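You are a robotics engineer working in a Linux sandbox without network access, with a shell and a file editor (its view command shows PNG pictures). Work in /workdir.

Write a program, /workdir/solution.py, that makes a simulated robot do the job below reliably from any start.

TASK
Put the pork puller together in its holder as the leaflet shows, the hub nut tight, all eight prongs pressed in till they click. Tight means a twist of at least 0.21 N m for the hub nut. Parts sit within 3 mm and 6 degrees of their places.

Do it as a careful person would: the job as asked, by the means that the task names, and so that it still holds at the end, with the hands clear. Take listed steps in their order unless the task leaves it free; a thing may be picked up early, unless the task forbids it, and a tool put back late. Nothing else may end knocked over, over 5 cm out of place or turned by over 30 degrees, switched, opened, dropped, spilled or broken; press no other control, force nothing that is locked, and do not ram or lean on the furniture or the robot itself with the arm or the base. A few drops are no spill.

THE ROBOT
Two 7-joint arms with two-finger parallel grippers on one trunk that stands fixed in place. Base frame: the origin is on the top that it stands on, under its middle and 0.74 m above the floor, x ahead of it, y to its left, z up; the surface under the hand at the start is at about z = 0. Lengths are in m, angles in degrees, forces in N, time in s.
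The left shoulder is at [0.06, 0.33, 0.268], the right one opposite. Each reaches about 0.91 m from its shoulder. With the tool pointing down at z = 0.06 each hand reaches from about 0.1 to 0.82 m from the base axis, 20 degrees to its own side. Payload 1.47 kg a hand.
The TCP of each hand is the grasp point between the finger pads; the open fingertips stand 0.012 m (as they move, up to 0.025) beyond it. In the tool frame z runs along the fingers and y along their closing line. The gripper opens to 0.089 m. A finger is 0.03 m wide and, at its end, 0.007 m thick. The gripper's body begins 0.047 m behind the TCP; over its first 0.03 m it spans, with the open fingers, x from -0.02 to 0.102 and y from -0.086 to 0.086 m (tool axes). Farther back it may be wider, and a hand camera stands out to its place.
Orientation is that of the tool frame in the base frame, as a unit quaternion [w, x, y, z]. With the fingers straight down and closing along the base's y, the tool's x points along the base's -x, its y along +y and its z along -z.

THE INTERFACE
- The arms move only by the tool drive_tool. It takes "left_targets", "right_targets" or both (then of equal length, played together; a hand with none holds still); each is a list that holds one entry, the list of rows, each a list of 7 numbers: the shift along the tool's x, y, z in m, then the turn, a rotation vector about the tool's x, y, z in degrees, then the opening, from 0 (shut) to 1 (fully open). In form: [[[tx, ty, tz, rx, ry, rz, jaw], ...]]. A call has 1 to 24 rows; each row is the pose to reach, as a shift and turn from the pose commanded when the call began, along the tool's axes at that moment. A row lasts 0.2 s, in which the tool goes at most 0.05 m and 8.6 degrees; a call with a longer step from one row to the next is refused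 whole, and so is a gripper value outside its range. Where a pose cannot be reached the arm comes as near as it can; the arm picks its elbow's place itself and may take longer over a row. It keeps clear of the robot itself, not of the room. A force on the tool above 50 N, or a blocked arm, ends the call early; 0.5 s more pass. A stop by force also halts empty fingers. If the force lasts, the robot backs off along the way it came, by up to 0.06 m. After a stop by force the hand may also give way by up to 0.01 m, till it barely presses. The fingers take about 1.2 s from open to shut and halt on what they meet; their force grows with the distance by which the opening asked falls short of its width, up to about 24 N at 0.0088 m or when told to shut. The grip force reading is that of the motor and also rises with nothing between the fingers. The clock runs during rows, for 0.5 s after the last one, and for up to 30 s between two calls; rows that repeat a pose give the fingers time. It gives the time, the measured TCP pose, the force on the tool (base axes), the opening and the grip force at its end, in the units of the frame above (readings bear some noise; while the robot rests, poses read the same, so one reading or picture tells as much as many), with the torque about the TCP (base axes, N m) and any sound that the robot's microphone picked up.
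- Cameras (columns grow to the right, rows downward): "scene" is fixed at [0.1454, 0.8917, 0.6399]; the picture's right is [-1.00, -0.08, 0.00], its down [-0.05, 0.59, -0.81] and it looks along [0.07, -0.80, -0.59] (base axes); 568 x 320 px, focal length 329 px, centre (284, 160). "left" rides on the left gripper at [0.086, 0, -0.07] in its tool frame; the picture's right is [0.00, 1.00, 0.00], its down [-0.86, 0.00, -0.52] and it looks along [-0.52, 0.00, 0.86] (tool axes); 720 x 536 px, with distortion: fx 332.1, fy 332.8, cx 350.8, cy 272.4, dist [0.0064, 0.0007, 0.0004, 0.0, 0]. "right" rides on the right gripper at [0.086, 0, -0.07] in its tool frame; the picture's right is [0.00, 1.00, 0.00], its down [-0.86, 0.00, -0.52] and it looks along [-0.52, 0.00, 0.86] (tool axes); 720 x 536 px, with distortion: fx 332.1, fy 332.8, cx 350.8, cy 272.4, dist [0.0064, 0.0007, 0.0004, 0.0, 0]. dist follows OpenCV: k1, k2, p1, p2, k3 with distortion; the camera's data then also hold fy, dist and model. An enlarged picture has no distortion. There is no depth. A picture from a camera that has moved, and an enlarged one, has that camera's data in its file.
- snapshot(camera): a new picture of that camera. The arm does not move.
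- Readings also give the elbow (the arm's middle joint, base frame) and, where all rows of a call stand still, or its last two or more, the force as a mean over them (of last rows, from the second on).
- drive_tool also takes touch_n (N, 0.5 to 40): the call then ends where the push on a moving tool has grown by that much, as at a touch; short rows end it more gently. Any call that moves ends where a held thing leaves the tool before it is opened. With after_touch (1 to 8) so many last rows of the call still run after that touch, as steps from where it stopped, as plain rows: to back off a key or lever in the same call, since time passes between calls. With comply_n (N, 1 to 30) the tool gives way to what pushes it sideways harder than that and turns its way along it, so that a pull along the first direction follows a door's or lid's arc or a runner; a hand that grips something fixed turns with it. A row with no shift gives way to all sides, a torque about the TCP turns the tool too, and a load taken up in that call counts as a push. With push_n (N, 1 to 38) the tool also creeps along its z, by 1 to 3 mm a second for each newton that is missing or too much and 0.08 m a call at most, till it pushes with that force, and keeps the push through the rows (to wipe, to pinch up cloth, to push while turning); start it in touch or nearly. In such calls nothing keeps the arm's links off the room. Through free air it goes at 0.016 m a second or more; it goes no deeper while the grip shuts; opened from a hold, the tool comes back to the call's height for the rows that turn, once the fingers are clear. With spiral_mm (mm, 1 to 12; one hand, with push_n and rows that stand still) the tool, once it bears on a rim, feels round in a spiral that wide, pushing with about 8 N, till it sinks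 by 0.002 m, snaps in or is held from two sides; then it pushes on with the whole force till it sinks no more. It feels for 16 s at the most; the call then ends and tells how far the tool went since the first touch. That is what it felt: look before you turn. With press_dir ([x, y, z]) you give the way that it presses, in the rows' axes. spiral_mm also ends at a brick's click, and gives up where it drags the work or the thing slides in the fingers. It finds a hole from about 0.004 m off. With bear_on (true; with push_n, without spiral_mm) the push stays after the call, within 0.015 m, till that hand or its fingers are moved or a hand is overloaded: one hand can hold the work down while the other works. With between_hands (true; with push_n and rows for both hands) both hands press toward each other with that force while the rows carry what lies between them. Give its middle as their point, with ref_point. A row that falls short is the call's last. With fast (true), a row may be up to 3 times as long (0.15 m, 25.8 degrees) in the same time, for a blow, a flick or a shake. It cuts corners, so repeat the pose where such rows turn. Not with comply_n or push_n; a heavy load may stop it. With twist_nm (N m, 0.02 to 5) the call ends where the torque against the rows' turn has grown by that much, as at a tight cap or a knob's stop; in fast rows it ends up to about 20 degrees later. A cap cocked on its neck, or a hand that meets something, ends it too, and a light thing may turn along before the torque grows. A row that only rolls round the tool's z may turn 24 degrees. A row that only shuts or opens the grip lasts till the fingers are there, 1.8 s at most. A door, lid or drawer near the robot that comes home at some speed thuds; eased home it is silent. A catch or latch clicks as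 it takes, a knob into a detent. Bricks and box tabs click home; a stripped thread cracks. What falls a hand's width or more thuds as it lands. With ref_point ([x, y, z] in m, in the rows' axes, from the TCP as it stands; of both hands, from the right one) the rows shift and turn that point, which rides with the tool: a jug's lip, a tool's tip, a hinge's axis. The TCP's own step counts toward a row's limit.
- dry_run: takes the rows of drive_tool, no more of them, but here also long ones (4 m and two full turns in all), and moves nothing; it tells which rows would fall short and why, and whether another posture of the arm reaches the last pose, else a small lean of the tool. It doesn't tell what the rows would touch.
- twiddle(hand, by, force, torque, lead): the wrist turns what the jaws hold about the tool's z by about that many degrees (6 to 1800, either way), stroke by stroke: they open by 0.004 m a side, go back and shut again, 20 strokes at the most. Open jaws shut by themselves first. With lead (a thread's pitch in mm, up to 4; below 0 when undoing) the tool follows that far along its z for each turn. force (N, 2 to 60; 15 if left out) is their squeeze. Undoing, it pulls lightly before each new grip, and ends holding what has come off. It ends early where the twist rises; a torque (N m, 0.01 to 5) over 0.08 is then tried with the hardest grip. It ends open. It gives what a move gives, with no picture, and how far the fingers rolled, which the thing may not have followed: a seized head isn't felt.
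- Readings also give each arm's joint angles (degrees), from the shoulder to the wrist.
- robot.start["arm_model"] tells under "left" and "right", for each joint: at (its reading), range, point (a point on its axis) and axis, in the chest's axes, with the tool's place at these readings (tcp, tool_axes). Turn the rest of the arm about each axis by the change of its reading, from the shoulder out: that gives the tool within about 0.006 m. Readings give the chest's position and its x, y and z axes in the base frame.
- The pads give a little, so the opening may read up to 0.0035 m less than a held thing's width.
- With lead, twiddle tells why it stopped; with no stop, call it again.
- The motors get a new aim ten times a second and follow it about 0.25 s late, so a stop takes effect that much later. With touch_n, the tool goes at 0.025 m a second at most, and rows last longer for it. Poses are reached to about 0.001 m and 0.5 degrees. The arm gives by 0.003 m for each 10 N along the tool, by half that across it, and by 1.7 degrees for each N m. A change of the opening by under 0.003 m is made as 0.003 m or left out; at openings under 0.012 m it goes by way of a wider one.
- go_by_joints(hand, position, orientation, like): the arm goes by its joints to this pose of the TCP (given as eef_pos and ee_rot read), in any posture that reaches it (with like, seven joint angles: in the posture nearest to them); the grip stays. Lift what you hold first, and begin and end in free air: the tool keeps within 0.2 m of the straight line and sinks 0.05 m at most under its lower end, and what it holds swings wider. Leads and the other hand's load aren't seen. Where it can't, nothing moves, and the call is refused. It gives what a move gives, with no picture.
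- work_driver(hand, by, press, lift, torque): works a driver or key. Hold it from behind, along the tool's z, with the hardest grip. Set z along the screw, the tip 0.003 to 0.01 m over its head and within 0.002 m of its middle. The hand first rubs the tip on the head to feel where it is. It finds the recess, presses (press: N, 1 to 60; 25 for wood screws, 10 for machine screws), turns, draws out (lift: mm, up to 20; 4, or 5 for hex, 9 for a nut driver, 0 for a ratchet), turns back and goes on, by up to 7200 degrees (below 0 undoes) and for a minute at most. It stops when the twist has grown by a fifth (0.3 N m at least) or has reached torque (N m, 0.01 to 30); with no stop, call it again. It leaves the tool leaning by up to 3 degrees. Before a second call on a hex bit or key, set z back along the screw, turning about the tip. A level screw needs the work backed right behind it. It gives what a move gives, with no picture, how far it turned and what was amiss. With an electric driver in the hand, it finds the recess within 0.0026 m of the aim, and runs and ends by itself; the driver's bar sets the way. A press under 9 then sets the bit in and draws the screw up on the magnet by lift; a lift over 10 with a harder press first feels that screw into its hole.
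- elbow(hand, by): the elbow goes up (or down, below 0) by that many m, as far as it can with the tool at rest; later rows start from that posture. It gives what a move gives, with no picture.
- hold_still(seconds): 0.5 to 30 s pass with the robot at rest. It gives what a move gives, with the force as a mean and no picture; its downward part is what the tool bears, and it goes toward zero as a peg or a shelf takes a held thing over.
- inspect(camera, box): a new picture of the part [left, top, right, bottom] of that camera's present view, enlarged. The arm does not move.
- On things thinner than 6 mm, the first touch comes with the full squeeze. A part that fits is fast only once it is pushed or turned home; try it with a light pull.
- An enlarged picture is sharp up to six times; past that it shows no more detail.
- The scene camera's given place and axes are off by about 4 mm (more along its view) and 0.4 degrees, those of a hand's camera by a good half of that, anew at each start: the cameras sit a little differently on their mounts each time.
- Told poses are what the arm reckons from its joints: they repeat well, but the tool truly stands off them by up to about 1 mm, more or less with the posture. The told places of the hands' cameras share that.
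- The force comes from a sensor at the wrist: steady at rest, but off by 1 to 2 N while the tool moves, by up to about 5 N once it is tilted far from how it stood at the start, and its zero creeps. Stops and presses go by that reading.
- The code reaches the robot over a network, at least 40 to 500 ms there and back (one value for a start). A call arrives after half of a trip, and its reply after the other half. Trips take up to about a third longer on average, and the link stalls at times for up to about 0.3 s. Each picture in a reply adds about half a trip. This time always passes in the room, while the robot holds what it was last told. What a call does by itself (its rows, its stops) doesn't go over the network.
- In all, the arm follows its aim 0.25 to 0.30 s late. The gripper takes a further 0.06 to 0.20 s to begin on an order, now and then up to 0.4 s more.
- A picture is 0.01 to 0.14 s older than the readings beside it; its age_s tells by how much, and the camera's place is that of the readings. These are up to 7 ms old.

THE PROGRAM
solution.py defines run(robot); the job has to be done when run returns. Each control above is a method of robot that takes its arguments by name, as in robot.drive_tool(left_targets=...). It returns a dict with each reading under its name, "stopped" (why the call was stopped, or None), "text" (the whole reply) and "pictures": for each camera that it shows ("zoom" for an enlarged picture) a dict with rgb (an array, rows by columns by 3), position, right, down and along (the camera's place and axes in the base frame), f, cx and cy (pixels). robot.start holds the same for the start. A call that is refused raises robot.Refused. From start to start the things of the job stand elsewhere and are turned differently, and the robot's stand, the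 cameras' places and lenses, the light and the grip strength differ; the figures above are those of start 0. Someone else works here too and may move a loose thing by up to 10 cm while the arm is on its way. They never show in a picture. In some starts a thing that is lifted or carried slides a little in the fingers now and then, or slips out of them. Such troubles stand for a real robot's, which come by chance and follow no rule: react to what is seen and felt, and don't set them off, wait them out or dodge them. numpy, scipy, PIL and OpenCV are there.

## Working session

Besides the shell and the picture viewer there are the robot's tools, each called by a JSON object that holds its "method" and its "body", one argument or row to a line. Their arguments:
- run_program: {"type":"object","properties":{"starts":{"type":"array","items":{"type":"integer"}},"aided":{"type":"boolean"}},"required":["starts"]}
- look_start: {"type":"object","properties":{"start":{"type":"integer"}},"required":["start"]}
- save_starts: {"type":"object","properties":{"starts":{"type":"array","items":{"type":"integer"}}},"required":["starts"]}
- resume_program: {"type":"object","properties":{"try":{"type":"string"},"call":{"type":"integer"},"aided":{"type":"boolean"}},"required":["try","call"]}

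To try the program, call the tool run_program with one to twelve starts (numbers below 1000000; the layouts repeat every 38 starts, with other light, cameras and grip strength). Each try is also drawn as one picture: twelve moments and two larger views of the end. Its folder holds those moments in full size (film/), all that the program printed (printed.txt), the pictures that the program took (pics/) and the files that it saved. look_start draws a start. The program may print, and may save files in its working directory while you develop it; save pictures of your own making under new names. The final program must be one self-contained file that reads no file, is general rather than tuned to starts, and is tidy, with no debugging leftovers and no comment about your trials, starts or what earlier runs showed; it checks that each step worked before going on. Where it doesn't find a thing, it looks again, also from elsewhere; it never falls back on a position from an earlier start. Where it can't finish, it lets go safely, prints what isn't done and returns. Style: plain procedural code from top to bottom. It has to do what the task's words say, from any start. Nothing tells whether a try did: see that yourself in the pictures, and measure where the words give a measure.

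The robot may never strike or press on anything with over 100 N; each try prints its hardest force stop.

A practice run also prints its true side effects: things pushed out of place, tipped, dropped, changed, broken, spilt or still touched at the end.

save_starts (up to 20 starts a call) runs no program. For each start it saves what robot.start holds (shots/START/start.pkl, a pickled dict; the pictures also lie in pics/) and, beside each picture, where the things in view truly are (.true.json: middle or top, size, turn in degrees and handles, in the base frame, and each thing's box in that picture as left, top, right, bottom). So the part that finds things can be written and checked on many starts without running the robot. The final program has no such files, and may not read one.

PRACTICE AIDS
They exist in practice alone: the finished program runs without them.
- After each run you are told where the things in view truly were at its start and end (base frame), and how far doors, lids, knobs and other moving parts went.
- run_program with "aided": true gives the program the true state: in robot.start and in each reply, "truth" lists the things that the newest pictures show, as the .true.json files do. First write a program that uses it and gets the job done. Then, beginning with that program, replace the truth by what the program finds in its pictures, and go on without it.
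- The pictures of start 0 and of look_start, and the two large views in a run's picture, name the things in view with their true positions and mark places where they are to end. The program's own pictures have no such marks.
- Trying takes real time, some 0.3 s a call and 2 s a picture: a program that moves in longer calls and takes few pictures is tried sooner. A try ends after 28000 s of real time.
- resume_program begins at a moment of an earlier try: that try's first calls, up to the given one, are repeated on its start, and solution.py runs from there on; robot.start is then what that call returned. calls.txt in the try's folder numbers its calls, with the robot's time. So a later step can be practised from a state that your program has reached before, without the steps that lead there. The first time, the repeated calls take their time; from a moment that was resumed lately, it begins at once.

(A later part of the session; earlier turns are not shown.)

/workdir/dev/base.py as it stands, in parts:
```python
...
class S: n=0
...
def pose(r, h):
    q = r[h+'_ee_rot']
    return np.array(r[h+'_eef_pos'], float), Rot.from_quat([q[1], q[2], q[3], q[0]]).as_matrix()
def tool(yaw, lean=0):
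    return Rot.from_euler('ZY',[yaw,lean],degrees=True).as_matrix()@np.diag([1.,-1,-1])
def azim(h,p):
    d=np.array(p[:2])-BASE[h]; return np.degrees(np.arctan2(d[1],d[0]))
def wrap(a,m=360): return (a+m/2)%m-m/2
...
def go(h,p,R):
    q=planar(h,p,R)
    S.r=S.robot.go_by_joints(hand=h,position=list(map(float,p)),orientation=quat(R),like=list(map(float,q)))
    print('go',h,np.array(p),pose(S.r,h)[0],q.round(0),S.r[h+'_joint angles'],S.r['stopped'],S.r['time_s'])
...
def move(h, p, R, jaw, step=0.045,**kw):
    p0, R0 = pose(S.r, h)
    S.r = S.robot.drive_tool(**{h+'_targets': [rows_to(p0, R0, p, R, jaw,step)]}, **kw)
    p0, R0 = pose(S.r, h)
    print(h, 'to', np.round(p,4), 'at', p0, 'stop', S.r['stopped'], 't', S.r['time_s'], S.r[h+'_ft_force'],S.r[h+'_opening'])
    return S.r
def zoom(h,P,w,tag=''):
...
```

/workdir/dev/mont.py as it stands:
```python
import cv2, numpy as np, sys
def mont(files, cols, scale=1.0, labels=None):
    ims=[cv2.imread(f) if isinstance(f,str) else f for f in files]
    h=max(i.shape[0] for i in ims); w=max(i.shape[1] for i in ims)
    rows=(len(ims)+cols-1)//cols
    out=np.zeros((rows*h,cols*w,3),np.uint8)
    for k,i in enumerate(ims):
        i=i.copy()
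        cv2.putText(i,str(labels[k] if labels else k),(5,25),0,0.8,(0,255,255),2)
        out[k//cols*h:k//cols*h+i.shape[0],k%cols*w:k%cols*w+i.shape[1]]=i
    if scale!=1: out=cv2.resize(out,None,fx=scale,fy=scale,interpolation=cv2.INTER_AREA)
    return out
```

View /workdir/dev/m0.png

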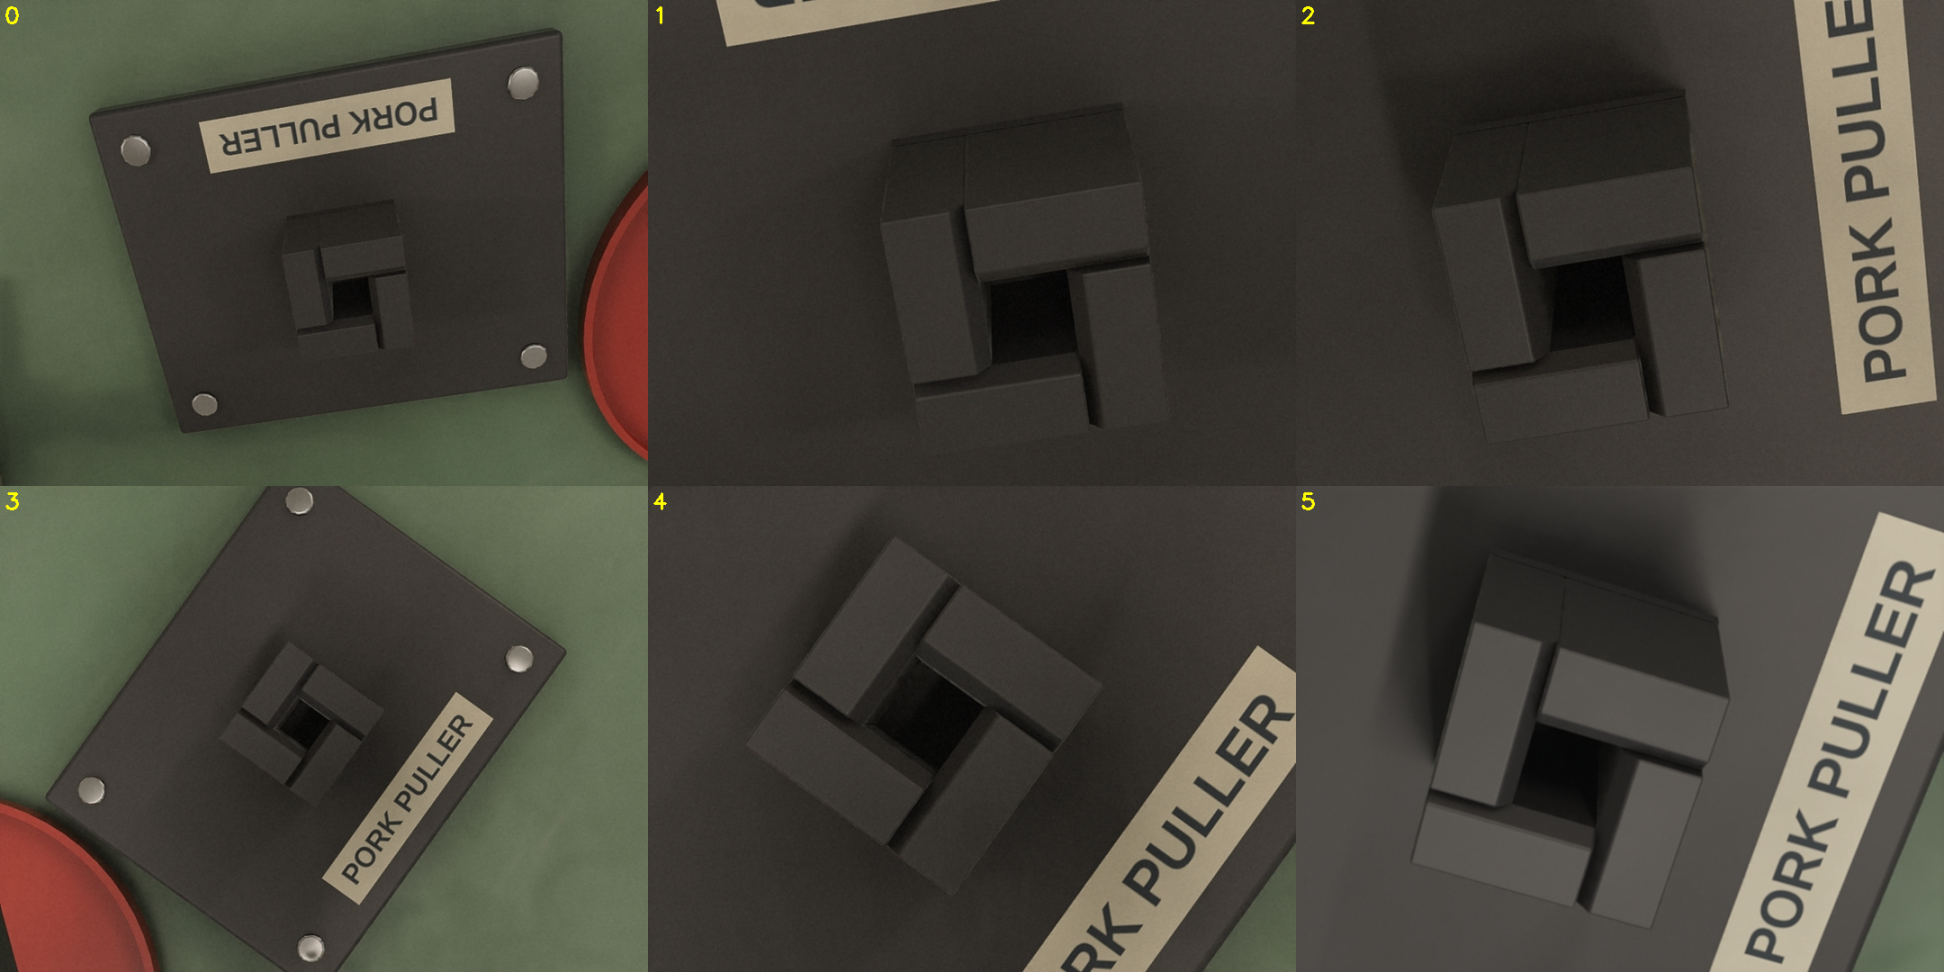

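```bash
cd /workdir; cat > dev/vis0.py <<'E'
import numpy as np, cv2, pickle, glob
from scipy.spatial.transform import Rotation as Rot
from scipy.optimize import least_squares
np.set_printoptions(precision=4,suppress=True,linewidth=150)
def load(f):
    c=pickle.load(open(f,'rb'))
    A=np.array([c['right'],c['down'],c['along']]).T; U,_,V=np.linalg.svd(A)
    c['axes']=U@V; c['pos']=np.array(c['position']); c['img']=cv2.GaussianBlur(c['rgb'].astype(np.float32),(0,0),1.0)
    return c
def corrected(c,k):
    d=dict(c); d['pos']=c['pos']+c['axes']@k[:3]; d['axes']=c['axes']@Rot.from_rotvec(k[3:]).as_matrix(); return d
def project(c,P):
    d=(P-c['pos'])@c['axes']
    return d[...,:2]/d[...,2:]*c['f']+[c['cx'],c['cy']]
def circle(c,r,n=24,a0=0,a1=360):
    a=np.radians(a0+(np.arange(n)+0.5)*(a1-a0)/n)
    return np.c_[c[0]+r*np.cos(a),c[1]+r*np.sin(a),np.full(n,c[2]),-np.sin(a),np.cos(a),np.zeros(n)]
def line(a,b,n=10):
    a,b=np.array(a,float),np.array(b,float); t=(np.arange(n)[:,None]+0.5)/n
    return np.c_[a+(b-a)*t,np.tile((b-a)/np.linalg.norm(b-a),(n,1))]
def rect(x0,x1,y0,y1,z,n=10):
    p=[(x0,y0,z),(x1,y0,z),(x1,y1,z),(x0,y1,z)]
    return np.vstack([line(p[i],p[(i+1)%4],n) for i in range(4)])
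def placed(M,p,rv):
    R=Rot.from_rotvec(rv).as_matrix(); return np.c_[M[:,:3]@R.T+p,M[:,3:]@R.T]
def edges(c,M,reach):
    uv=project(c,M[:,:3]); t=project(c,M[:,:3]+1e-4*M[:,3:])-uv; t/=np.linalg.norm(t,axis=1)[:,None]
    n=np.c_[t[:,1],-t[:,0]]
    s=np.arange(-reach-1,reach+1.01,0.5)
    prof=0
    for o in (-2,0,2):
        g=(uv[:,None]+s[None,:,None]*n[:,None]+o*t[:,None]+OFF).astype(np.float32)
        prof=prof+cv2.remap(c['img'],g[...,0],g[...,1],cv2.INTER_LINEAR,borderMode=cv2.BORDER_REPLICATE)/3
    d=np.linalg.norm(prof[:,2:]-prof[:,:-2],axis=2); s=s[1:-1]
    k=np.argmax((d*(1-0.4*(s/reach)**2))[:,1:-1],1)+1; i=np.arange(len(k))
    a,b,e=d[i,k-1],d[i,k],d[i,k+1]
    off=s[k]+0.5*np.clip(0.5*(a-e)/np.minimum(a-2*b+e,-1e-6),-1,1)
    h,w=c['img'].shape[:2]
    ok=(uv[:,0]>3)&(uv[:,0]<w-4)&(uv[:,1]>3)&(uv[:,1]<h-4)
    return uv+off[:,None]*n,n,b*ok
OFF=0.0
def fit(scene,x0,prior,reaches,thr=1.5):
    x0=np.array(x0,float);x=x0.copy();prior=np.array(prior,float)
    for reach in reaches:
        E=[edges(c,M,reach) for c,M in scene(x)]
        def f(y):
            return np.concatenate([((project(c,M[:,:3])-t)*n).sum(1)*(s>thr) for (c,M),(t,n,s) in zip(scene(x0+y*prior),E)]+[y*0.5])
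        o=least_squares(f,(x-x0)/prior,loss='cauchy',f_scale=max(0.7,reach/5),diff_step=None,max_nfev=15); x=x0+o.x*prior
    return x,o.fun[:-len(x)],E
def draw(c,M,col=(255,0,255),im=None):
    im=c['rgb'][...,::-1].copy() if im is None else im
    for u,v in project(c,M[:,:3]): cv2.circle(im,(int(u*16),int(v*16)),14,col,-1,cv2.LINE_AA,4)
    return im
E
cat > dev/holder0.py <<'E'
import sys; sys.path.insert(0,'dev')
from vis0 import *; from mont import mont
import vis0
V=[load(f) for f in sorted(glob.glob('runs/007_start0/v*.pkl'))]
for c in V[:2]+V[10:12]:
    print(c['R'].T@(c['pos']-c['tcp']), (c['R'].T@c['axes']).T.ravel(), c['f'],c['cx'],c['cy'])
def model(g):
    sx,sy,sz,sr,lx,lw,ll,lz=g
    return np.vstack([circle([a*sx,b*sy,sz],sr,16) for a in(-1,1) for b in (-1,1)]+[rect(lx-lw,lx+lw,-ll,ll,lz,14)])
def tower(w,z,i):
    return np.vstack([placed(np.vstack([line([w,-w*0.3,z],[w,w,z],8),line([i,-w*0.3,z],[i,w*0.3,z],8)]),0,[0,0,k*np.pi/2]) for k in range(4)])
for off in (0,-0.5):
  vis0.OFF=off
  for W in (V[0:10:2],V[10:20:2]):
    def scene(x): return [(corrected(c,x[:6]),placed(model(x[9:]),[x[6],x[7],0],[0,0,x[8]])) for c in W]
    x,r,E=fit(scene,[0]*6+[0.262,0.046,0.0]+[0.048,0.063,0.013,0.0045,-0.044,0.008,0.04,0.012],[0.002]*3+[0.004]*3+[0.01,0.01,0.1]+[0.003]*8,[25,15,8,4,3,3])
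    print(off,x[:3]*1e3,np.degrees(x[3:6]),x[6:8],np.degrees(x[8]),x[9:]*1e3,np.median(abs(r)))
ims=[draw(c,M) for c,M in scene(x)]
k=x[:6]
W=V[11:20:2]
def scene2(y): return [(corrected(c,k),placed(tower(*y[:3]),[x[6]+y[3],x[7]+y[4],0],[0,0,x[8]])) for c in W]
y,r,E=fit(scene2,[0.018,0.046,0.008,0,0],[0.003]*5,[20,10,5,3,3],0.7); print(y*1e3,np.median(abs(r)))
ims=ims[:2]+[ims[4]]+[draw(c,M) for c,M in scene2(y)][2:]
cv2.imwrite('dev/m0.png',mont(ims,3,0.9))
E
python3 dev/holder0.py
```

```text
[ 0.0854  0.0014 -0.0699] [ 0.0004  1.      0.0017 -0.8559  0.0012 -0.5171 -0.5171 -0.0013  0.8559] 920.7 362.1 493.5
[ 0.0854  0.0014 -0.07  ] [ 0.0006  1.      0.0018 -0.8558  0.0015 -0.5172 -0.5172 -0.0013  0.8558] 1993.3 364.6 703.3
[ 0.0853 -0.0008 -0.0698] [ 0.0003  1.     -0.0018 -0.8572 -0.0007 -0.515  -0.515   0.0017  0.8572] 920.7 362.1 493.5
[ 0.0853 -0.0008 -0.0698] [ 0.0006  1.     -0.0018 -0.8572 -0.0004 -0.515  -0.515   0.0019  0.8572] 1993.3 364.6 703.3
0 [2.0051 2.1835 6.348 ] [ 0.3399  0.1168 -0.7345] [0.2623 0.0476] 0.6229681639401227 [ 47.1903  57.1146  28.7485   4.2659 -41.0793   5.7334  39.7485   7.7226] 0.15356250875927452
0 [  7.3003   0.2111 -15.146 ] [-0.5083 -1.7794  2.9433] [0.263  0.0462] -3.5433215130274953 [ 53.9055  67.1543  17.4122   4.2129 -47.0982   6.4403  44.4173  -1.2188] 0.0811821386622938
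-0.5 [2.301  2.4752 3.5155] [ 0.4154  0.0268 -0.7174] [0.2623 0.0476] 0.5878820984373438 [ 48.0394  58.2008  26.7348   4.3061 -41.8532   5.8399  40.4688   5.2457] 0.1799480936722243
-0.5 [ 9.6273  1.6702 -2.4083] [-0.1771 -2.3777  2.998 ] [0.2623 0.0463] -3.7095849421949447 [ 50.1647  64.547   25.083    2.4893 -43.1949   6.0157  41.4023   8.3541] 0.04841991344631759
[18.8289 44.3514  9.4834  1.0972 -0.8855] 0.006073833077445351
```

View /workdir/dev/m0.png

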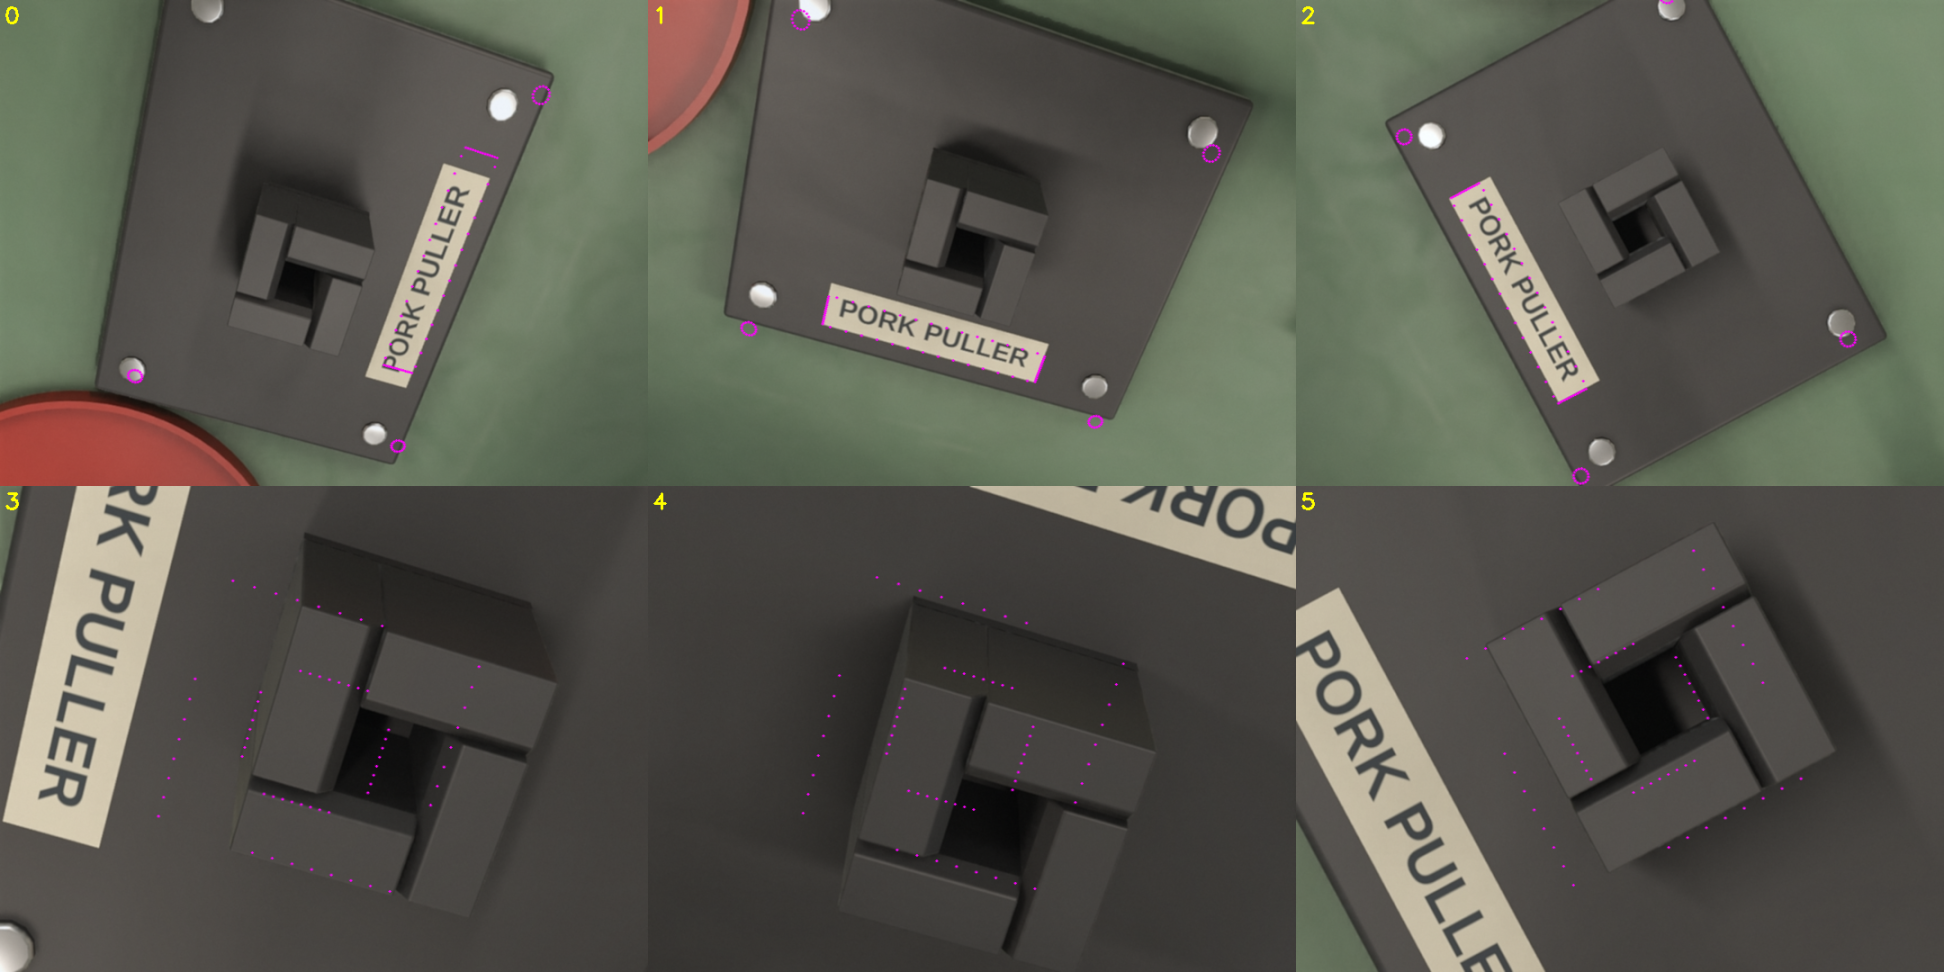

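```bash
cd /workdir; cat > dev/holder1.py <<'E'
import sys; sys.path.insert(0,'dev')
from vis0 import *; from mont import mont
import vis0
V=[load(f) for f in sorted(glob.glob('runs/007_start0/v*.pkl'))]
def back(c,uv,z):
    d=np.c_[(np.atleast_2d(uv)-[c['cx'],c['cy']])/c['f'],np.ones(len(np.atleast_2d(uv)))]@c['axes'].T
    return c['pos']+d*((z-c['pos'][2])/d[:,2])[:,None]
for i in (0,2,4,6,8,10,12,14,16,18):
    c=V[i]; g=c['img'].min(2); m=(g>np.median(g[200:340,280:440])*1.5+15).astype(np.uint8)
    n,l,st,ce=cv2.connectedComponentsWithStats(m)
    out=[]
    for k in range(1,n):
        if 200<st[k,4]<1200: out.append((back(c,ce[k],0.012)[0,:2]-[0.262,0.046])*1e3)
    out=np.array(out); out=out[(abs(out[:,0])<55)&(abs(out[:,1])<70)&(abs(out[:,1])>50)]
    print(i,out[np.argsort(out@[1,0.1])].round(1).tolist())
E
python3 dev/holder1.py
```

```text
0 [[-38.4, -54.9], [-38.3, 69.3]]
2 [[-40.9, -57.3], [-40.7, 66.7], [52.7, -57.4], [53.1, 66.3]]
4 [[-38.7, -59.3], [-38.3, 64.8]]
6 [[-36.5, -57.2], [-36.5, 67.0]]
8 [[-40.0, -59.4], [-39.7, 64.9], [54.2, -59.5], [54.5, 64.8]]
10 [[-40.8, -57.5], [-40.6, 67.6], [53.4, -56.4], [54.1, 67.4]]
12 [[-40.4, -60.1], [-40.5, 65.3], [53.1, -61.2], [53.1, 64.9]]
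14 [[-38.4, -60.5], [-37.5, 62.2], [54.9, -60.9]]
16 [[-38.1, -57.6], [-38.0, 67.8]]
18 [[-39.9, -60.7], [-39.4, 64.4], [53.9, 63.8]]
```

```bash
cd /workdir; sed -i 's/\[0.262,0.046,0.0\]+\[0.048,0.063,0.013,0.0045,-0.044,0.008,0.04,0.012\]/[0.2695,0.0495,0.0]+[0.047,0.062,0.013,0.0045,-0.045,0.008,0.04,0.012]/; s/\[25,15,8,4,3,3\]/[14,10,6,4,3,3]/' dev/holder0.py; python3 dev/holder0.py
```

```text
[ 0.0854  0.0014 -0.0699] [ 0.0004  1.      0.0017 -0.8559  0.0012 -0.5171 -0.5171 -0.0013  0.8559] 920.7 362.1 493.5
[ 0.0854  0.0014 -0.07  ] [ 0.0006  1.      0.0018 -0.8558  0.0015 -0.5172 -0.5172 -0.0013  0.8558] 1993.3 364.6 703.3
[ 0.0853 -0.0008 -0.0698] [ 0.0003  1.     -0.0018 -0.8572 -0.0007 -0.515  -0.515   0.0017  0.8572] 920.7 362.1 493.5
[ 0.0853 -0.0008 -0.0698] [ 0.0006  1.     -0.0018 -0.8572 -0.0004 -0.515  -0.515   0.0019  0.8572] 1993.3 364.6 703.3
0 [-1.6398 -0.6771 -1.0113] [-0.3166 -0.1223  0.0715] [0.2707 0.0508] -0.22982296895518986 [ 46.9712  61.9524  13.6455   4.56   -44.0495   8.0555  40.0505  12.4454] 0.28903426443067626
0 [-0.1553 -2.7241  0.3349] [-0.1742 -0.1192 -0.033 ] [0.2703 0.0497] -0.09903089571605468 [ 47.2994  62.4352  11.8097   4.6213 -44.3931   8.156   40.3735  10.8192] 0.19971111372883601
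-0.5 [-1.6752 -0.6678 -1.3551] [-0.2842 -0.146   0.0722] [0.2708 0.0508] -0.23042293491443394 [ 47.0817  62.095   13.3335   4.5718 -44.1556   8.0716  40.1422  12.1388] 0.29143274133304603
-0.5 [-0.1986 -2.7372  0.0194] [-0.1459 -0.141  -0.0315] [0.2703 0.0497] -0.10153313843923656 [ 47.4003  62.5682  11.5368   4.6295 -44.4855   8.1729  40.4585  10.544 ] 0.1937593774039367
[17.9302 50.1273  8.5594 -0.0769  0.0474] 0.5897137694101846
```

View /workdir/dev/m0.png

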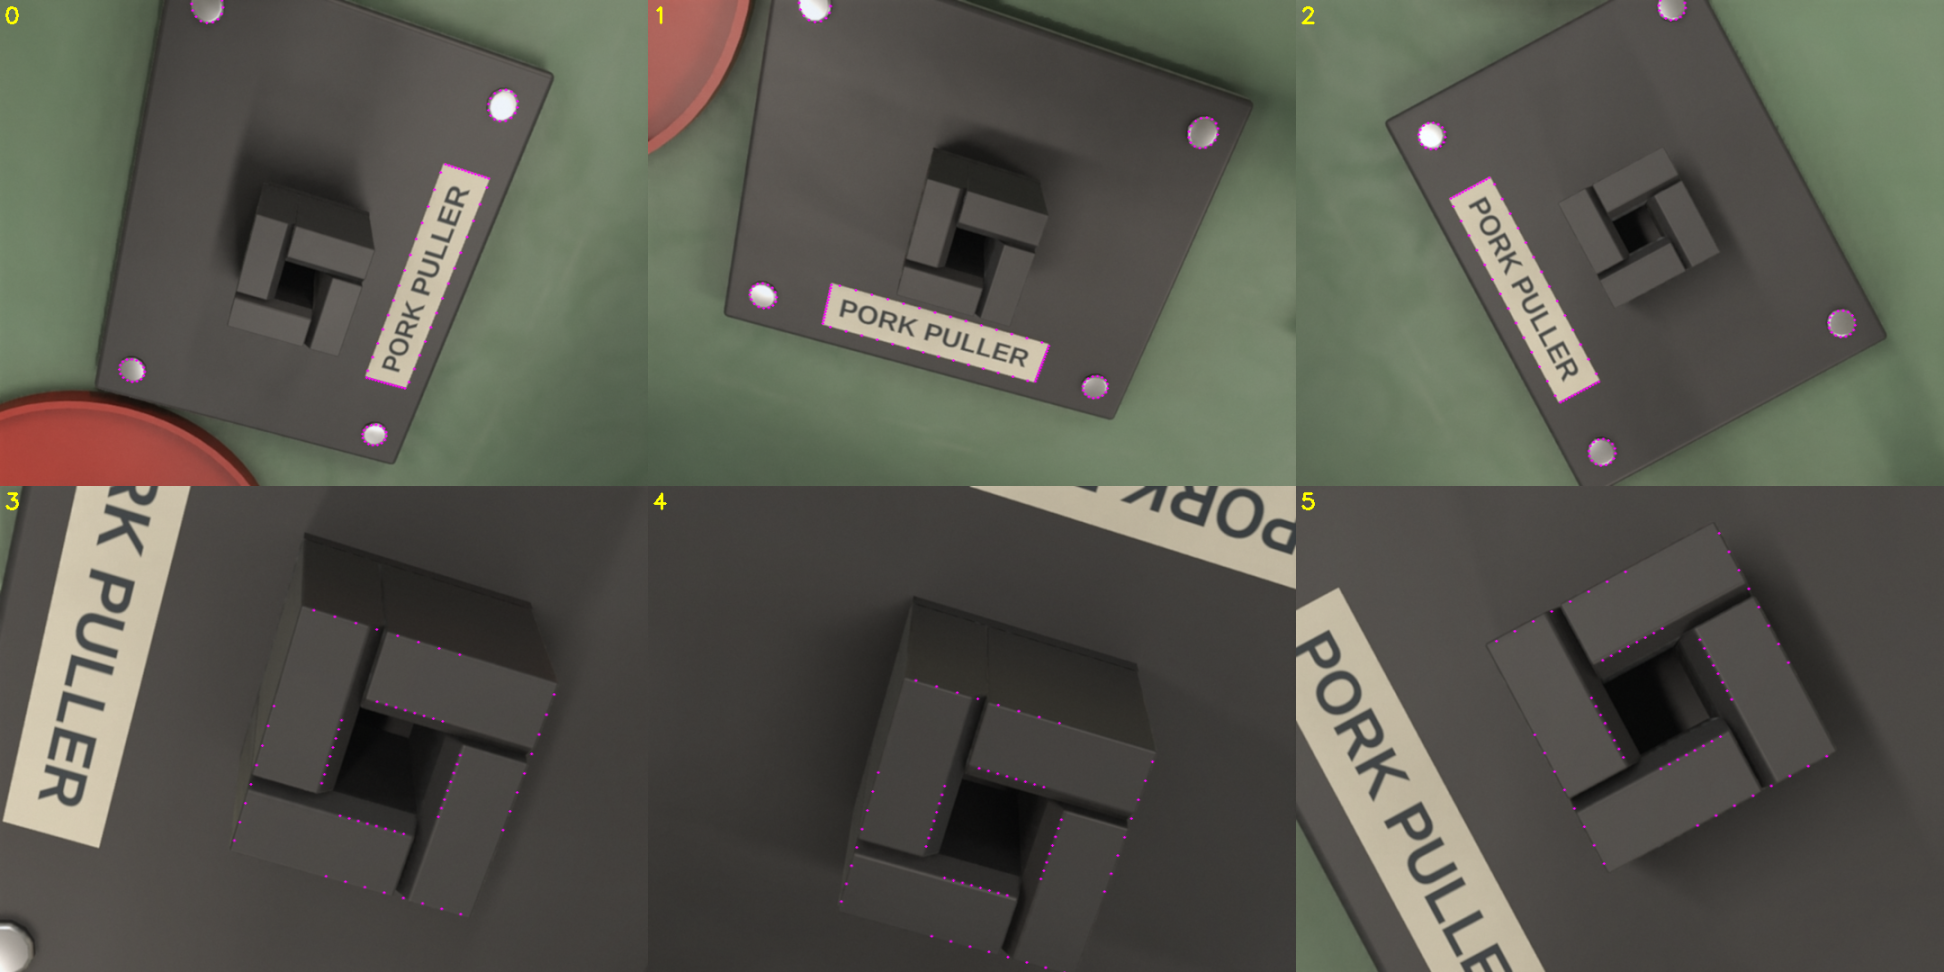

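```bash
cd /workdir
cat >> dev/base.py <<'E'
def txt(r,h): print('   |',' ; '.join(l for l in r['text'].split('\n') if not l.startswith(('chest','left_','right_','time')) or l.startswith((h+'_eef',h+'_ft',h+'_open',h+'_grip',h+'_wrist'))))
def jaw(h,j):
    S.r=S.robot.drive_tool(**{h+'_targets':[[[0,0,0,0,0,0,j]]]}); txt(S.r,h)
def rel(h,d,j,step=0.045,**kw):
    p,R=pose(S.r,h); move(h,p+d,R,j,step,**kw)
def inhand(h,z,w,tag=''):
    p,R=pose(S.r,h); return zoom(h,p+R[:,2]*z,w,tag)
def park(h):
    s=1 if h=='left' else -1
    go(h,[0.25,s*0.6,0.33],tool(s*55))
E
cat dev/base.py > solution.py; cat >> solution.py <<'E'
def run(robot):
    S.r = robot.start; S.robot=robot
    HR=np.array([0.2703,0.0497,0]); HL=np.array([0.2707,0.0508,0])
    rel('left',[-0.1,0,0.05],1); park('left')
    h='right'; P=np.array([0.3043,-0.128,0]); R=tool(75)
    go(h,P+[0,0,0.25],R); zoom(h,P+[0,0,0.1],300,'rack'); robot.snapshot(camera=h)
    move(h,P+[0,0,0.135],R,0.5); jaw(h,0); inhand(h,0.03,400,'shaft0')
    rel(h,[0,0,0.1],0); R=tool(89.85); go(h,HR+[0,0,0.235],R); inhand(h,0.03,400,'shaft1'); inhand(h,0.11,120,'shaft2')
    move(h,HR+[0,0,0.178],R,0); inhand(h,0.12,120,'shaft3')
    move(h,HR+[0,0,0.12],R,0,touch_n=6); txt(S.r,h)
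    jaw(h,0.5); rel(h,[0,0,0.12],0.5); zoom(h,HR+[0,0,0.1],300,'shaft in'); park(h)
    h='left'
    for name,P,top,lean,zg,wid in (('guard',[0.316,0.209,0],0.022,0,0.033,0.032),('sleeve',[0.346,0.391,0],0.036,0,0.042,0.024),('disc',[0.205,0.409,0],0.024,12,0.036,0.028),('nut',[0.444,0.169,0],0.018,0,0.028,0.028)):
        P=np.array(P); a=azim(h,P); R=tool(a if name!='nut' else a+90,lean); j=(wid+0.025)/0.089
        off=np.array([0,0,zg-0.018])-R[:,2]*0.018
        go(h,P+[0,0,0.25],R); move(h,P+off+[0,0,0.08],R,j); zoom(h,P+[0,0,top],120 if name in('sleeve','nut') else 400,name)
        move(h,P+off,R,j); jaw(h,0); inhand(h,0.015,300,name+'0')
        rel(h,[0,0,0.21],0); 
        a2=azim(h,HL)
        if name=='disc': a2=a2+wrap(a+109-a2,90)
        R=tool(a2,lean); off=np.array([0,0,zg-0.018])-R[:,2]*0.018
        go(h,HL+off+[0,0,0.19],R); inhand(h,0.015,300,name+'1')
        move(h,HL+off+[0,0,0.174],R,0)
        move(h,HL+off+[0,0,0.06],R,0,touch_n=4); txt(S.r,h)
        inhand(h,0.015,300,name+'2')
        if name=='nut':
            for k in range(3):
                S.r=robot.twiddle(hand=h,by=1800,force=15,torque=0.3,lead=1.25); txt(S.r,h)
                if 'tight' in S.r['text'] or S.r['stopped']: break
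        jaw(h,j); rel(h,[0,0,0.09],j); zoom(h,HL+[0,0,0.14],400,name+'3')
E
```

```text
(no output)
```

{"method": "run_program", "body": {
  "starts": [0],
  "aided": true
}}

```text
start 0: the program ran to its end; ended at 244 s after 82 calls; force stops 0; side effects: none; picture: runs/008_start0/film.png
truly, at the start (base frame, m): drive shaft middle [0.304, -0.128, 0.092], turned -105.0 degrees; splash guard middle [0.316, 0.209, 0.011], turned 164.0 degrees; spacer sleeve middle [0.346, 0.391, 0.018], turned 82.0 degrees; prong disc middle [0.205, 0.409, 0.012], turned -109.0 degrees; hub nut middle [0.444, 0.169, 0.009], turned -92.0 degrees; long prong middle [0.304, -0.245, 0.054], turned -105.0 degrees; long prong middle [0.292, -0.291, 0.054], turned -105.0 degrees; long prong middle [0.28, -0.338, 0.054], turned -105.0 degrees; short prong middle [0.258, -0.183, 0.043], turned -105.0 degrees; short prong middle [0.246, -0.23, 0.043], turned -105.0 degrees; short prong middle [0.234, -0.276, 0.043], turned -105.0 degrees; short prong middle [0.222, -0.323, 0.043], turned -105.0 degrees; leaflet middle [0.614, 0.026, 0.133], turned -99.0 degrees; drying rack middle [0.278, -0.227, 0.022], turned -105.0 degrees
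truly, at the end (base frame, m): drive shaft middle [0.27, 0.05, 0.094], turned -88.0 degrees; splash guard middle [0.317, 0.208, 0.011], turned 173.0 degrees; spacer sleeve middle [0.27, 0.049, 0.092], turned 16.0 degrees; prong disc middle [0.27, 0.05, 0.122], turned -177.0 degrees; hub nut middle [0.27, 0.05, 0.165], turned 144.0 degrees; long prong middle [0.316, -0.199, 0.054], turned -105.0 degrees; long prong middle [0.304, -0.245, 0.054], turned -105.0 degrees; long prong middle [0.292, -0.291, 0.054], turned -105.0 degrees; long prong middle [0.28, -0.338, 0.054], turned -105.0 degrees; short prong middle [0.258, -0.183, 0.043], turned -105.0 degrees; short prong middle [0.246, -0.23, 0.043], turned -105.0 degrees; short prong middle [0.234, -0.276, 0.043], turned -105.0 degrees; short prong middle [0.222, -0.323, 0.043], turned -105.0 degrees; drying rack middle [0.278, -0.227, 0.022], turned -105.0 degrees; leaflet middle [0.614, 0.026, 0.133], turned -99.0 degrees
0.1687 0.2495] [ 23. -11.   0. 125.   0.  66.  90.] [25.9, -10.8, -2.9, 124.9, -0.6, 65.9, 90.8] None 77.7
left to [0.444 0.169 0.108] at [0.4437 0.1695 0.1085] stop None t 79.3 [0.3, 0.3, 0.0] 0.0524
left to [0.444 0.169 0.028] at [0.4445 0.1691 0.0279] stop None t 80.3 [0.0, 0.0, 0.0] 0.0524
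   | left_eef_pos: [0.444, 0.1691, 0.0278] ; left_ft_force: [0.0, -0.1, -0.3] ; left_wrist_torque: [0.01, -0.01, 0.01] ; left_opening: 0.0276 ; left_grip_force: 24.5 ; left joints allow a turn about the tool's z of: [310.0, -90.0]
left to [0.444  0.1691 0.2378] at [0.4439 0.1685 0.2377] stop None t 83.4 [0.1, 0.0, -1.1] 0.0276
go left [0.2707 0.0508 0.218 ] [0.2704 0.051  0.2185] [ 53. -23.   0. 141.   0.  62.  -0.] [51.1, -22.7, 1.6, 140.8, 1.0, 62.0, -0.8] None 86.0
left to [0.2707 0.0508 0.202 ] at [0.2704 0.0509 0.2009] stop None t 86.8 [0.2, -0.1, -1.2] 0.0272
left to [0.2707 0.0508 0.088 ] at [0.2708 0.05   0.1936] stop stopped in row 1 (left hand): the force on the tool changed by as much as was asked; the commanded pose now lies on the row's line, as far along as the tool got t 88.1 [0.3, -0.4, 0.1] 0.0272
   | left_eef_pos: [0.2708, 0.05, 0.1936] ; left_ft_force: [0.3, -0.4, 0.1] ; left_wrist_torque: [-0.03, 0.03, 0.01] ; left_opening: 0.0272 ; left_grip_force: 24.0 ; left joints allow a turn about the tool's z of: [230.0, -220.0] ; stopped in row 1 (left hand): the force on the tool changed by as much as was asked; the commanded pose now lies on the row's line, as far along as the tool got
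   | left_eef_pos: [0.2709, 0.0502, 0.1892] ; left_ft_force: [0.4, 0.0, 0.0] ; left_wrist_torque: [0.0, 0.05, 0.0] ; left_opening: 0.0416 ; left_grip_force: 0.1 ; fingers rolled: 1110.0 ; strokes: 7
   | left_eef_pos: [0.2713, 0.05, 0.1859] ; left_ft_force: [0.2, 0.4, -0.1] ; left_wrist_torque: [-0.07, 0.02, 0.0] ; left_opening: 0.0416 ; left_grip_force: 0.1 ; fingers rolled: 900.0 ; strokes: 6
   | left_eef_pos: [0.2712, 0.0502, 0.185] ; left_ft_force: [0.4, 0.4, -0.2] ; left_wrist_torque: [-0.06, 0.06, 0.0] ; left_opening: 0.042 ; left_grip_force: 0.1 ; fingers rolled: 149.0 ; strokes: 3 ; stopped: the twist at the wrist rose to the torque asked for
   | left_eef_pos: [0.2712, 0.0502, 0.185] ; left_ft_force: [0.2, 0.1, 0.0] ; left_wrist_torque: [-0.02, 0.03, 0.0] ; left_opening: 0.0532 ; left_grip_force: 0.2 ; left joints allow a turn about the tool's z of: [70.0, -340.0]
left to [0.2712 0.0502 0.275 ] at [0.2714 0.0507 0.2746] stop None t 244.3 [0.0, -0.1, 0.0] 0.0532
```

```bash
cd /workdir; cut -c1-260 runs/008_start0/printed.txt | sed 's/left joints allow.*of//; s/right joints allow.*of//; s/left_//g; s/right_//g; s/stopped in row.*//' | head -48; cat > dev/sv.py <<'E'
import sys,glob,pickle; sys.path.insert(0,'dev')
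from mont import *
f=sorted(glob.glob(f'runs/{sys.argv[1]}*/v*.pkl'))
V=[pickle.load(open(x,'rb')) for x in f]
idx=eval(sys.argv[2]) if len(sys.argv)>2 else range(len(V))
cols=int(sys.argv[3]) if len(sys.argv)>3 else 5
cv2.imwrite('dev/m0.png',mont([V[i]['rgb'][::-1,::-1,::-1] for i in idx],cols,min(0.9,1900/720/cols),[f"{i} {V[i]['tag']}" for i in idx]))
E
python3 dev/sv.py 008
```

```text
left to [0.3999 0.0907 0.3642] at [0.3997 0.0907 0.3649] stop None t 1.3 [-0.3, 0.1, 0.0] 0.0888
go left [0.25 0.6  0.33] [0.2499 0.5998 0.3303] [-55. -29.   0. 127.   0.  82.   0.] [-54.6, -29.1, -0.4, 127.4, 0.1, 81.7, 0.1] None 5.0
go right [ 0.3043 -0.128   0.25  ] [ 0.3046 -0.1277  0.2495] [ 40. -31.   0. 142.   0.  69. -35.] [39.7, -31.0, -0.1, 141.9, -0.1, 69.2, -35.3] None 8.2
right to [ 0.3043 -0.128   0.135 ] at [ 0.3033 -0.1285  0.1355] stop None t 10.2 [-0.3, 0.1, 0.2] 0.044
   | eef_pos: [0.3037, -0.1285, 0.1354] ; ft_force: [-0.8, 0.6, 0.3] ; wrist_torque: [-0.01, -0.01, 0.0] ; opening: 0.012 ; grip_force: 23.9 ; : [260.0, -190.0]
right to [ 0.3037 -0.1285  0.2354] at [ 0.3039 -0.1285  0.2354] stop None t 13.0 [-0.1, -0.2, -2.0] 0.012
go right [0.2703 0.0497 0.235 ] [0.2714 0.0484 0.2353] [ 61.  -7.   0. 123.   0.  64. -29.] [58.7, -6.9, 2.1, 123.3, 0.3, 63.8, -29.3] None 15.1
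right to [0.2703 0.0497 0.178 ] at [0.269  0.0511 0.1782] stop None t 17.0 [-0.3, 0.3, -1.7] 0.012
right to [0.2703 0.0497 0.12  ] at [0.2698 0.0508 0.1373] stop 
   | eef_pos: [0.2698, 0.0508, 0.1373] ; ft_force: [-0.4, 0.3, 0.2] ; wrist_torque: [0.01, -0.01, 0.0] ; opening: 0.012 ; grip_force: 24.0 ; : [200.0, -140.0] ; 
   | eef_pos: [0.2698, 0.0508, 0.1373] ; ft_force: [0.0, 0.0, 0.1] ; wrist_torque: [0.01, -0.01, 0.0] ; opening: 0.0444 ; grip_force: 0.0 ; : [200.0, -140.0]
right to [0.2698 0.0508 0.2573] at [0.2701 0.0493 0.2572] stop None t 22.2 [-0.2, -0.1, -0.5] 0.0444
go right [ 0.25 -0.6   0.33] [ 0.249  -0.5999  0.3299] [-55. -29.   0. 127.   0.  82.   0.] [-54.6, -28.9, -0.3, 127.3, -0.2, 81.8, 0.3] None 25.3
go left [0.316 0.209 0.25 ] [0.3156 0.2082 0.2501] [ 25. -39.   0. 147.   0.  72.  -0.] [24.6, -38.6, 0.9, 146.7, 0.3, 72.0, 0.0] None 27.6
left to [0.316 0.209 0.113] at [0.3157 0.2091 0.1129] stop None t 29.0 [0.0, -0.3, 0.2] 0.0568
left to [0.316 0.209 0.033] at [0.3169 0.2093 0.0335] stop None t 30.1 [0.3, 0.0, 0.0] 0.0568
   | eef_pos: [0.3166, 0.2095, 0.0329] ; ft_force: [-0.3, 0.0, 1.1] ; wrist_torque: [-0.15, 0.04, -0.01] ; opening: 0.0316 ; grip_force: 24.1 ; : [220.0, -210.0]
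left to [0.3166 0.2095 0.2429] at [0.3172 0.2088 0.2209] stop 
go left [0.2707 0.0508 0.223 ] [0.2702 0.0505 0.2228] [ 53. -23.   0. 140.   0.  63.  -0.] [51.3, -23.1, 1.8, 140.5, 0.5, 62.5, -0.3] None 34.6
left to [0.2707 0.0508 0.207 ] at [0.2711 0.0513 0.2073] stop None t 35.5 [0.0, 0.0, 0.0] 0.0
left to [0.2707 0.0508 0.093 ] at [0.2717 0.0505 0.1959] stop 
   | eef_pos: [0.2717, 0.0505, 0.1959] ; ft_force: [0.1, -0.1, 0.3] ; wrist_torque: [0.02, 0.0, 0.0] ; opening: 0.0 ; grip_force: 17.4 ; : [230.0, -220.0] ; 
   | eef_pos: [0.2713, 0.051, 0.1959] ; ft_force: [0.0, 0.2, -0.1] ; wrist_torque: [-0.03, 0.01, -0.01] ; opening: 0.0572 ; grip_force: 0.1 ; : [230.0, -220.0]
left to [0.2713 0.051  0.2859] at [0.2714 0.0514 0.2856] stop None t 39.8 [0.2, -0.3, -0.4] 0.0572
go left [0.346 0.391 0.25 ] [0.3454 0.3917 0.2496] [-12. -37.   0. 146.   0.  71.   0.] [-11.6, -36.6, -0.5, 145.6, -0.2, 71.1, 0.1] None 42.0
left to [0.346 0.391 0.122] at [0.3469 0.3911 0.1229] stop None t 43.2 [-0.2, -0.3, -0.4] 0.0492
left to [0.346 0.391 0.042] at [0.346  0.3903 0.041 ] stop None t 44.3 [-0.2, -0.1, -0.2] 0.0492
   | eef_pos: [0.3466, 0.3905, 0.0419] ; ft_force: [1.0, 0.2, 1.5] ; wrist_torque: [0.0, 0.03, 0.0] ; opening: 0.022 ; grip_force: 24.6 ; : [220.0, -220.0]
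left to [0.3466 0.3905 0.2519] at [0.3459 0.3902 0.2512] stop None t 47.4 [0.4, 0.0, 0.2] 0.022
go left [0.2707 0.0508 0.232 ] [0.27   0.0502 0.2319] [ 53. -23.   0. 139.   0.  64.  -0.] [53.5, -23.7, -0.4, 139.4, -0.2, 63.9, 0.2] None 49.6
left to [0.2707 0.0508 0.216 ] at [0.2712 0.0517 0.2163] stop None t 50.5 [0.0, -0.2, -0.4] 0.022
left to [0.2707 0.0508 0.102 ] at [0.2715 0.0503 0.1252] stop 
   | eef_pos: [0.2715, 0.0503, 0.1252] ; ft_force: [-0.4, -0.4, 0.0] ; wrist_torque: [-0.02, 0.02, 0.0] ; opening: 0.022 ; grip_force: 23.5 ; : [180.0, -180.0] ; 
   | eef_pos: [0.2715, 0.0503, 0.1252] ; ft_force: [-0.1, 0.2, 0.0] ; wrist_torque: [-0.04, 0.0, 0.0] ; opening: 0.0484 ; grip_force: 0.0 ; : [180.0, -180.0]
left to [0.2715 0.0503 0.2152] at [0.2716 0.0506 0.2155] stop None t 57.6 [0.0, -0.1, 0.5] 0.0484
go left [0.205 0.409 0.25 ] [0.2051 0.4095 0.2496] [-29. -55.   0. 153.   0.  94.  -0.] [-28.5, -54.4, -0.4, 153.0, 0.0, 93.5, -0.1] None 60.1
left to [0.2083 0.4108 0.1156] at [0.2074 0.4106 0.1156] stop None t 61.3 [0.1, 0.2, -0.7] 0.0524
left to [0.2083 0.4108 0.0356] at [0.2093 0.4111 0.0382] stop None t 62.5 [-1.3, -0.8, 5.6] 0.0528
   | eef_pos: [0.2087, 0.4108, 0.0359] ; ft_force: [-0.3, 0.6, -0.1] ; wrist_torque: [-0.01, -0.03, 0.04] ; opening: 0.028 ; grip_force: 24.5 ; : [220.0, -150.0]
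left to [0.2087 0.4108 0.2459] at [0.2078 0.4112 0.2455] stop None t 65.7 [0.2, 0.6, -3.4] 0.028
go left [0.2735 0.0483 0.2256] [0.2733 0.0482 0.2257] [ 53. -12.   0. 129.   0.  75.  10.] [50.6, -12.6, 1.0, 128.9, 2.1, 75.3, 8.7] None 68.2
left to [0.2735 0.0483 0.2096] at [0.2738 0.0482 0.2097] stop None t 69.1 [0.1, -0.4, -2.6] 0.028
left to [0.2735 0.0483 0.0956] at [0.2731 0.0489 0.146 ] stop 
   | eef_pos: [0.2731, 0.0489, 0.146] ; ft_force: [0.4, -0.3, -2.3] ; wrist_torque: [0.01, 0.05, 0.0] ; opening: 0.028 ; grip_force: 24.3 ; : [180.0, -170.0] ; 
   | eef_pos: [0.2732, 0.0485, 0.145] ; ft_force: [0.2, -0.2, -2.3] ; wrist_torque: [0.01, 0.01, 0.0] ; opening: 0.052 ; grip_force: 0.2 ; : [180.0, -170.0]
left to [0.2732 0.0485 0.235 ] at [0.2731 0.0487 0.2362] stop None t 75.3 [0.0, 0.0, -0.4] 0.0524
go left [0.444 0.169 0.25 ] [0.4441 0.1687 0.2495] [ 23. -11.   0. 125.   0.  66.  90.] [25.9, -10.8, -2.9, 124.9, -0.6, 65.9, 90.8] None 77.7
left to [0.444 0.169 0.108] at [0.4437 0.1695 0.1085] stop None t 79.3 [0.3, 0.3, 0.0] 0.0524
```

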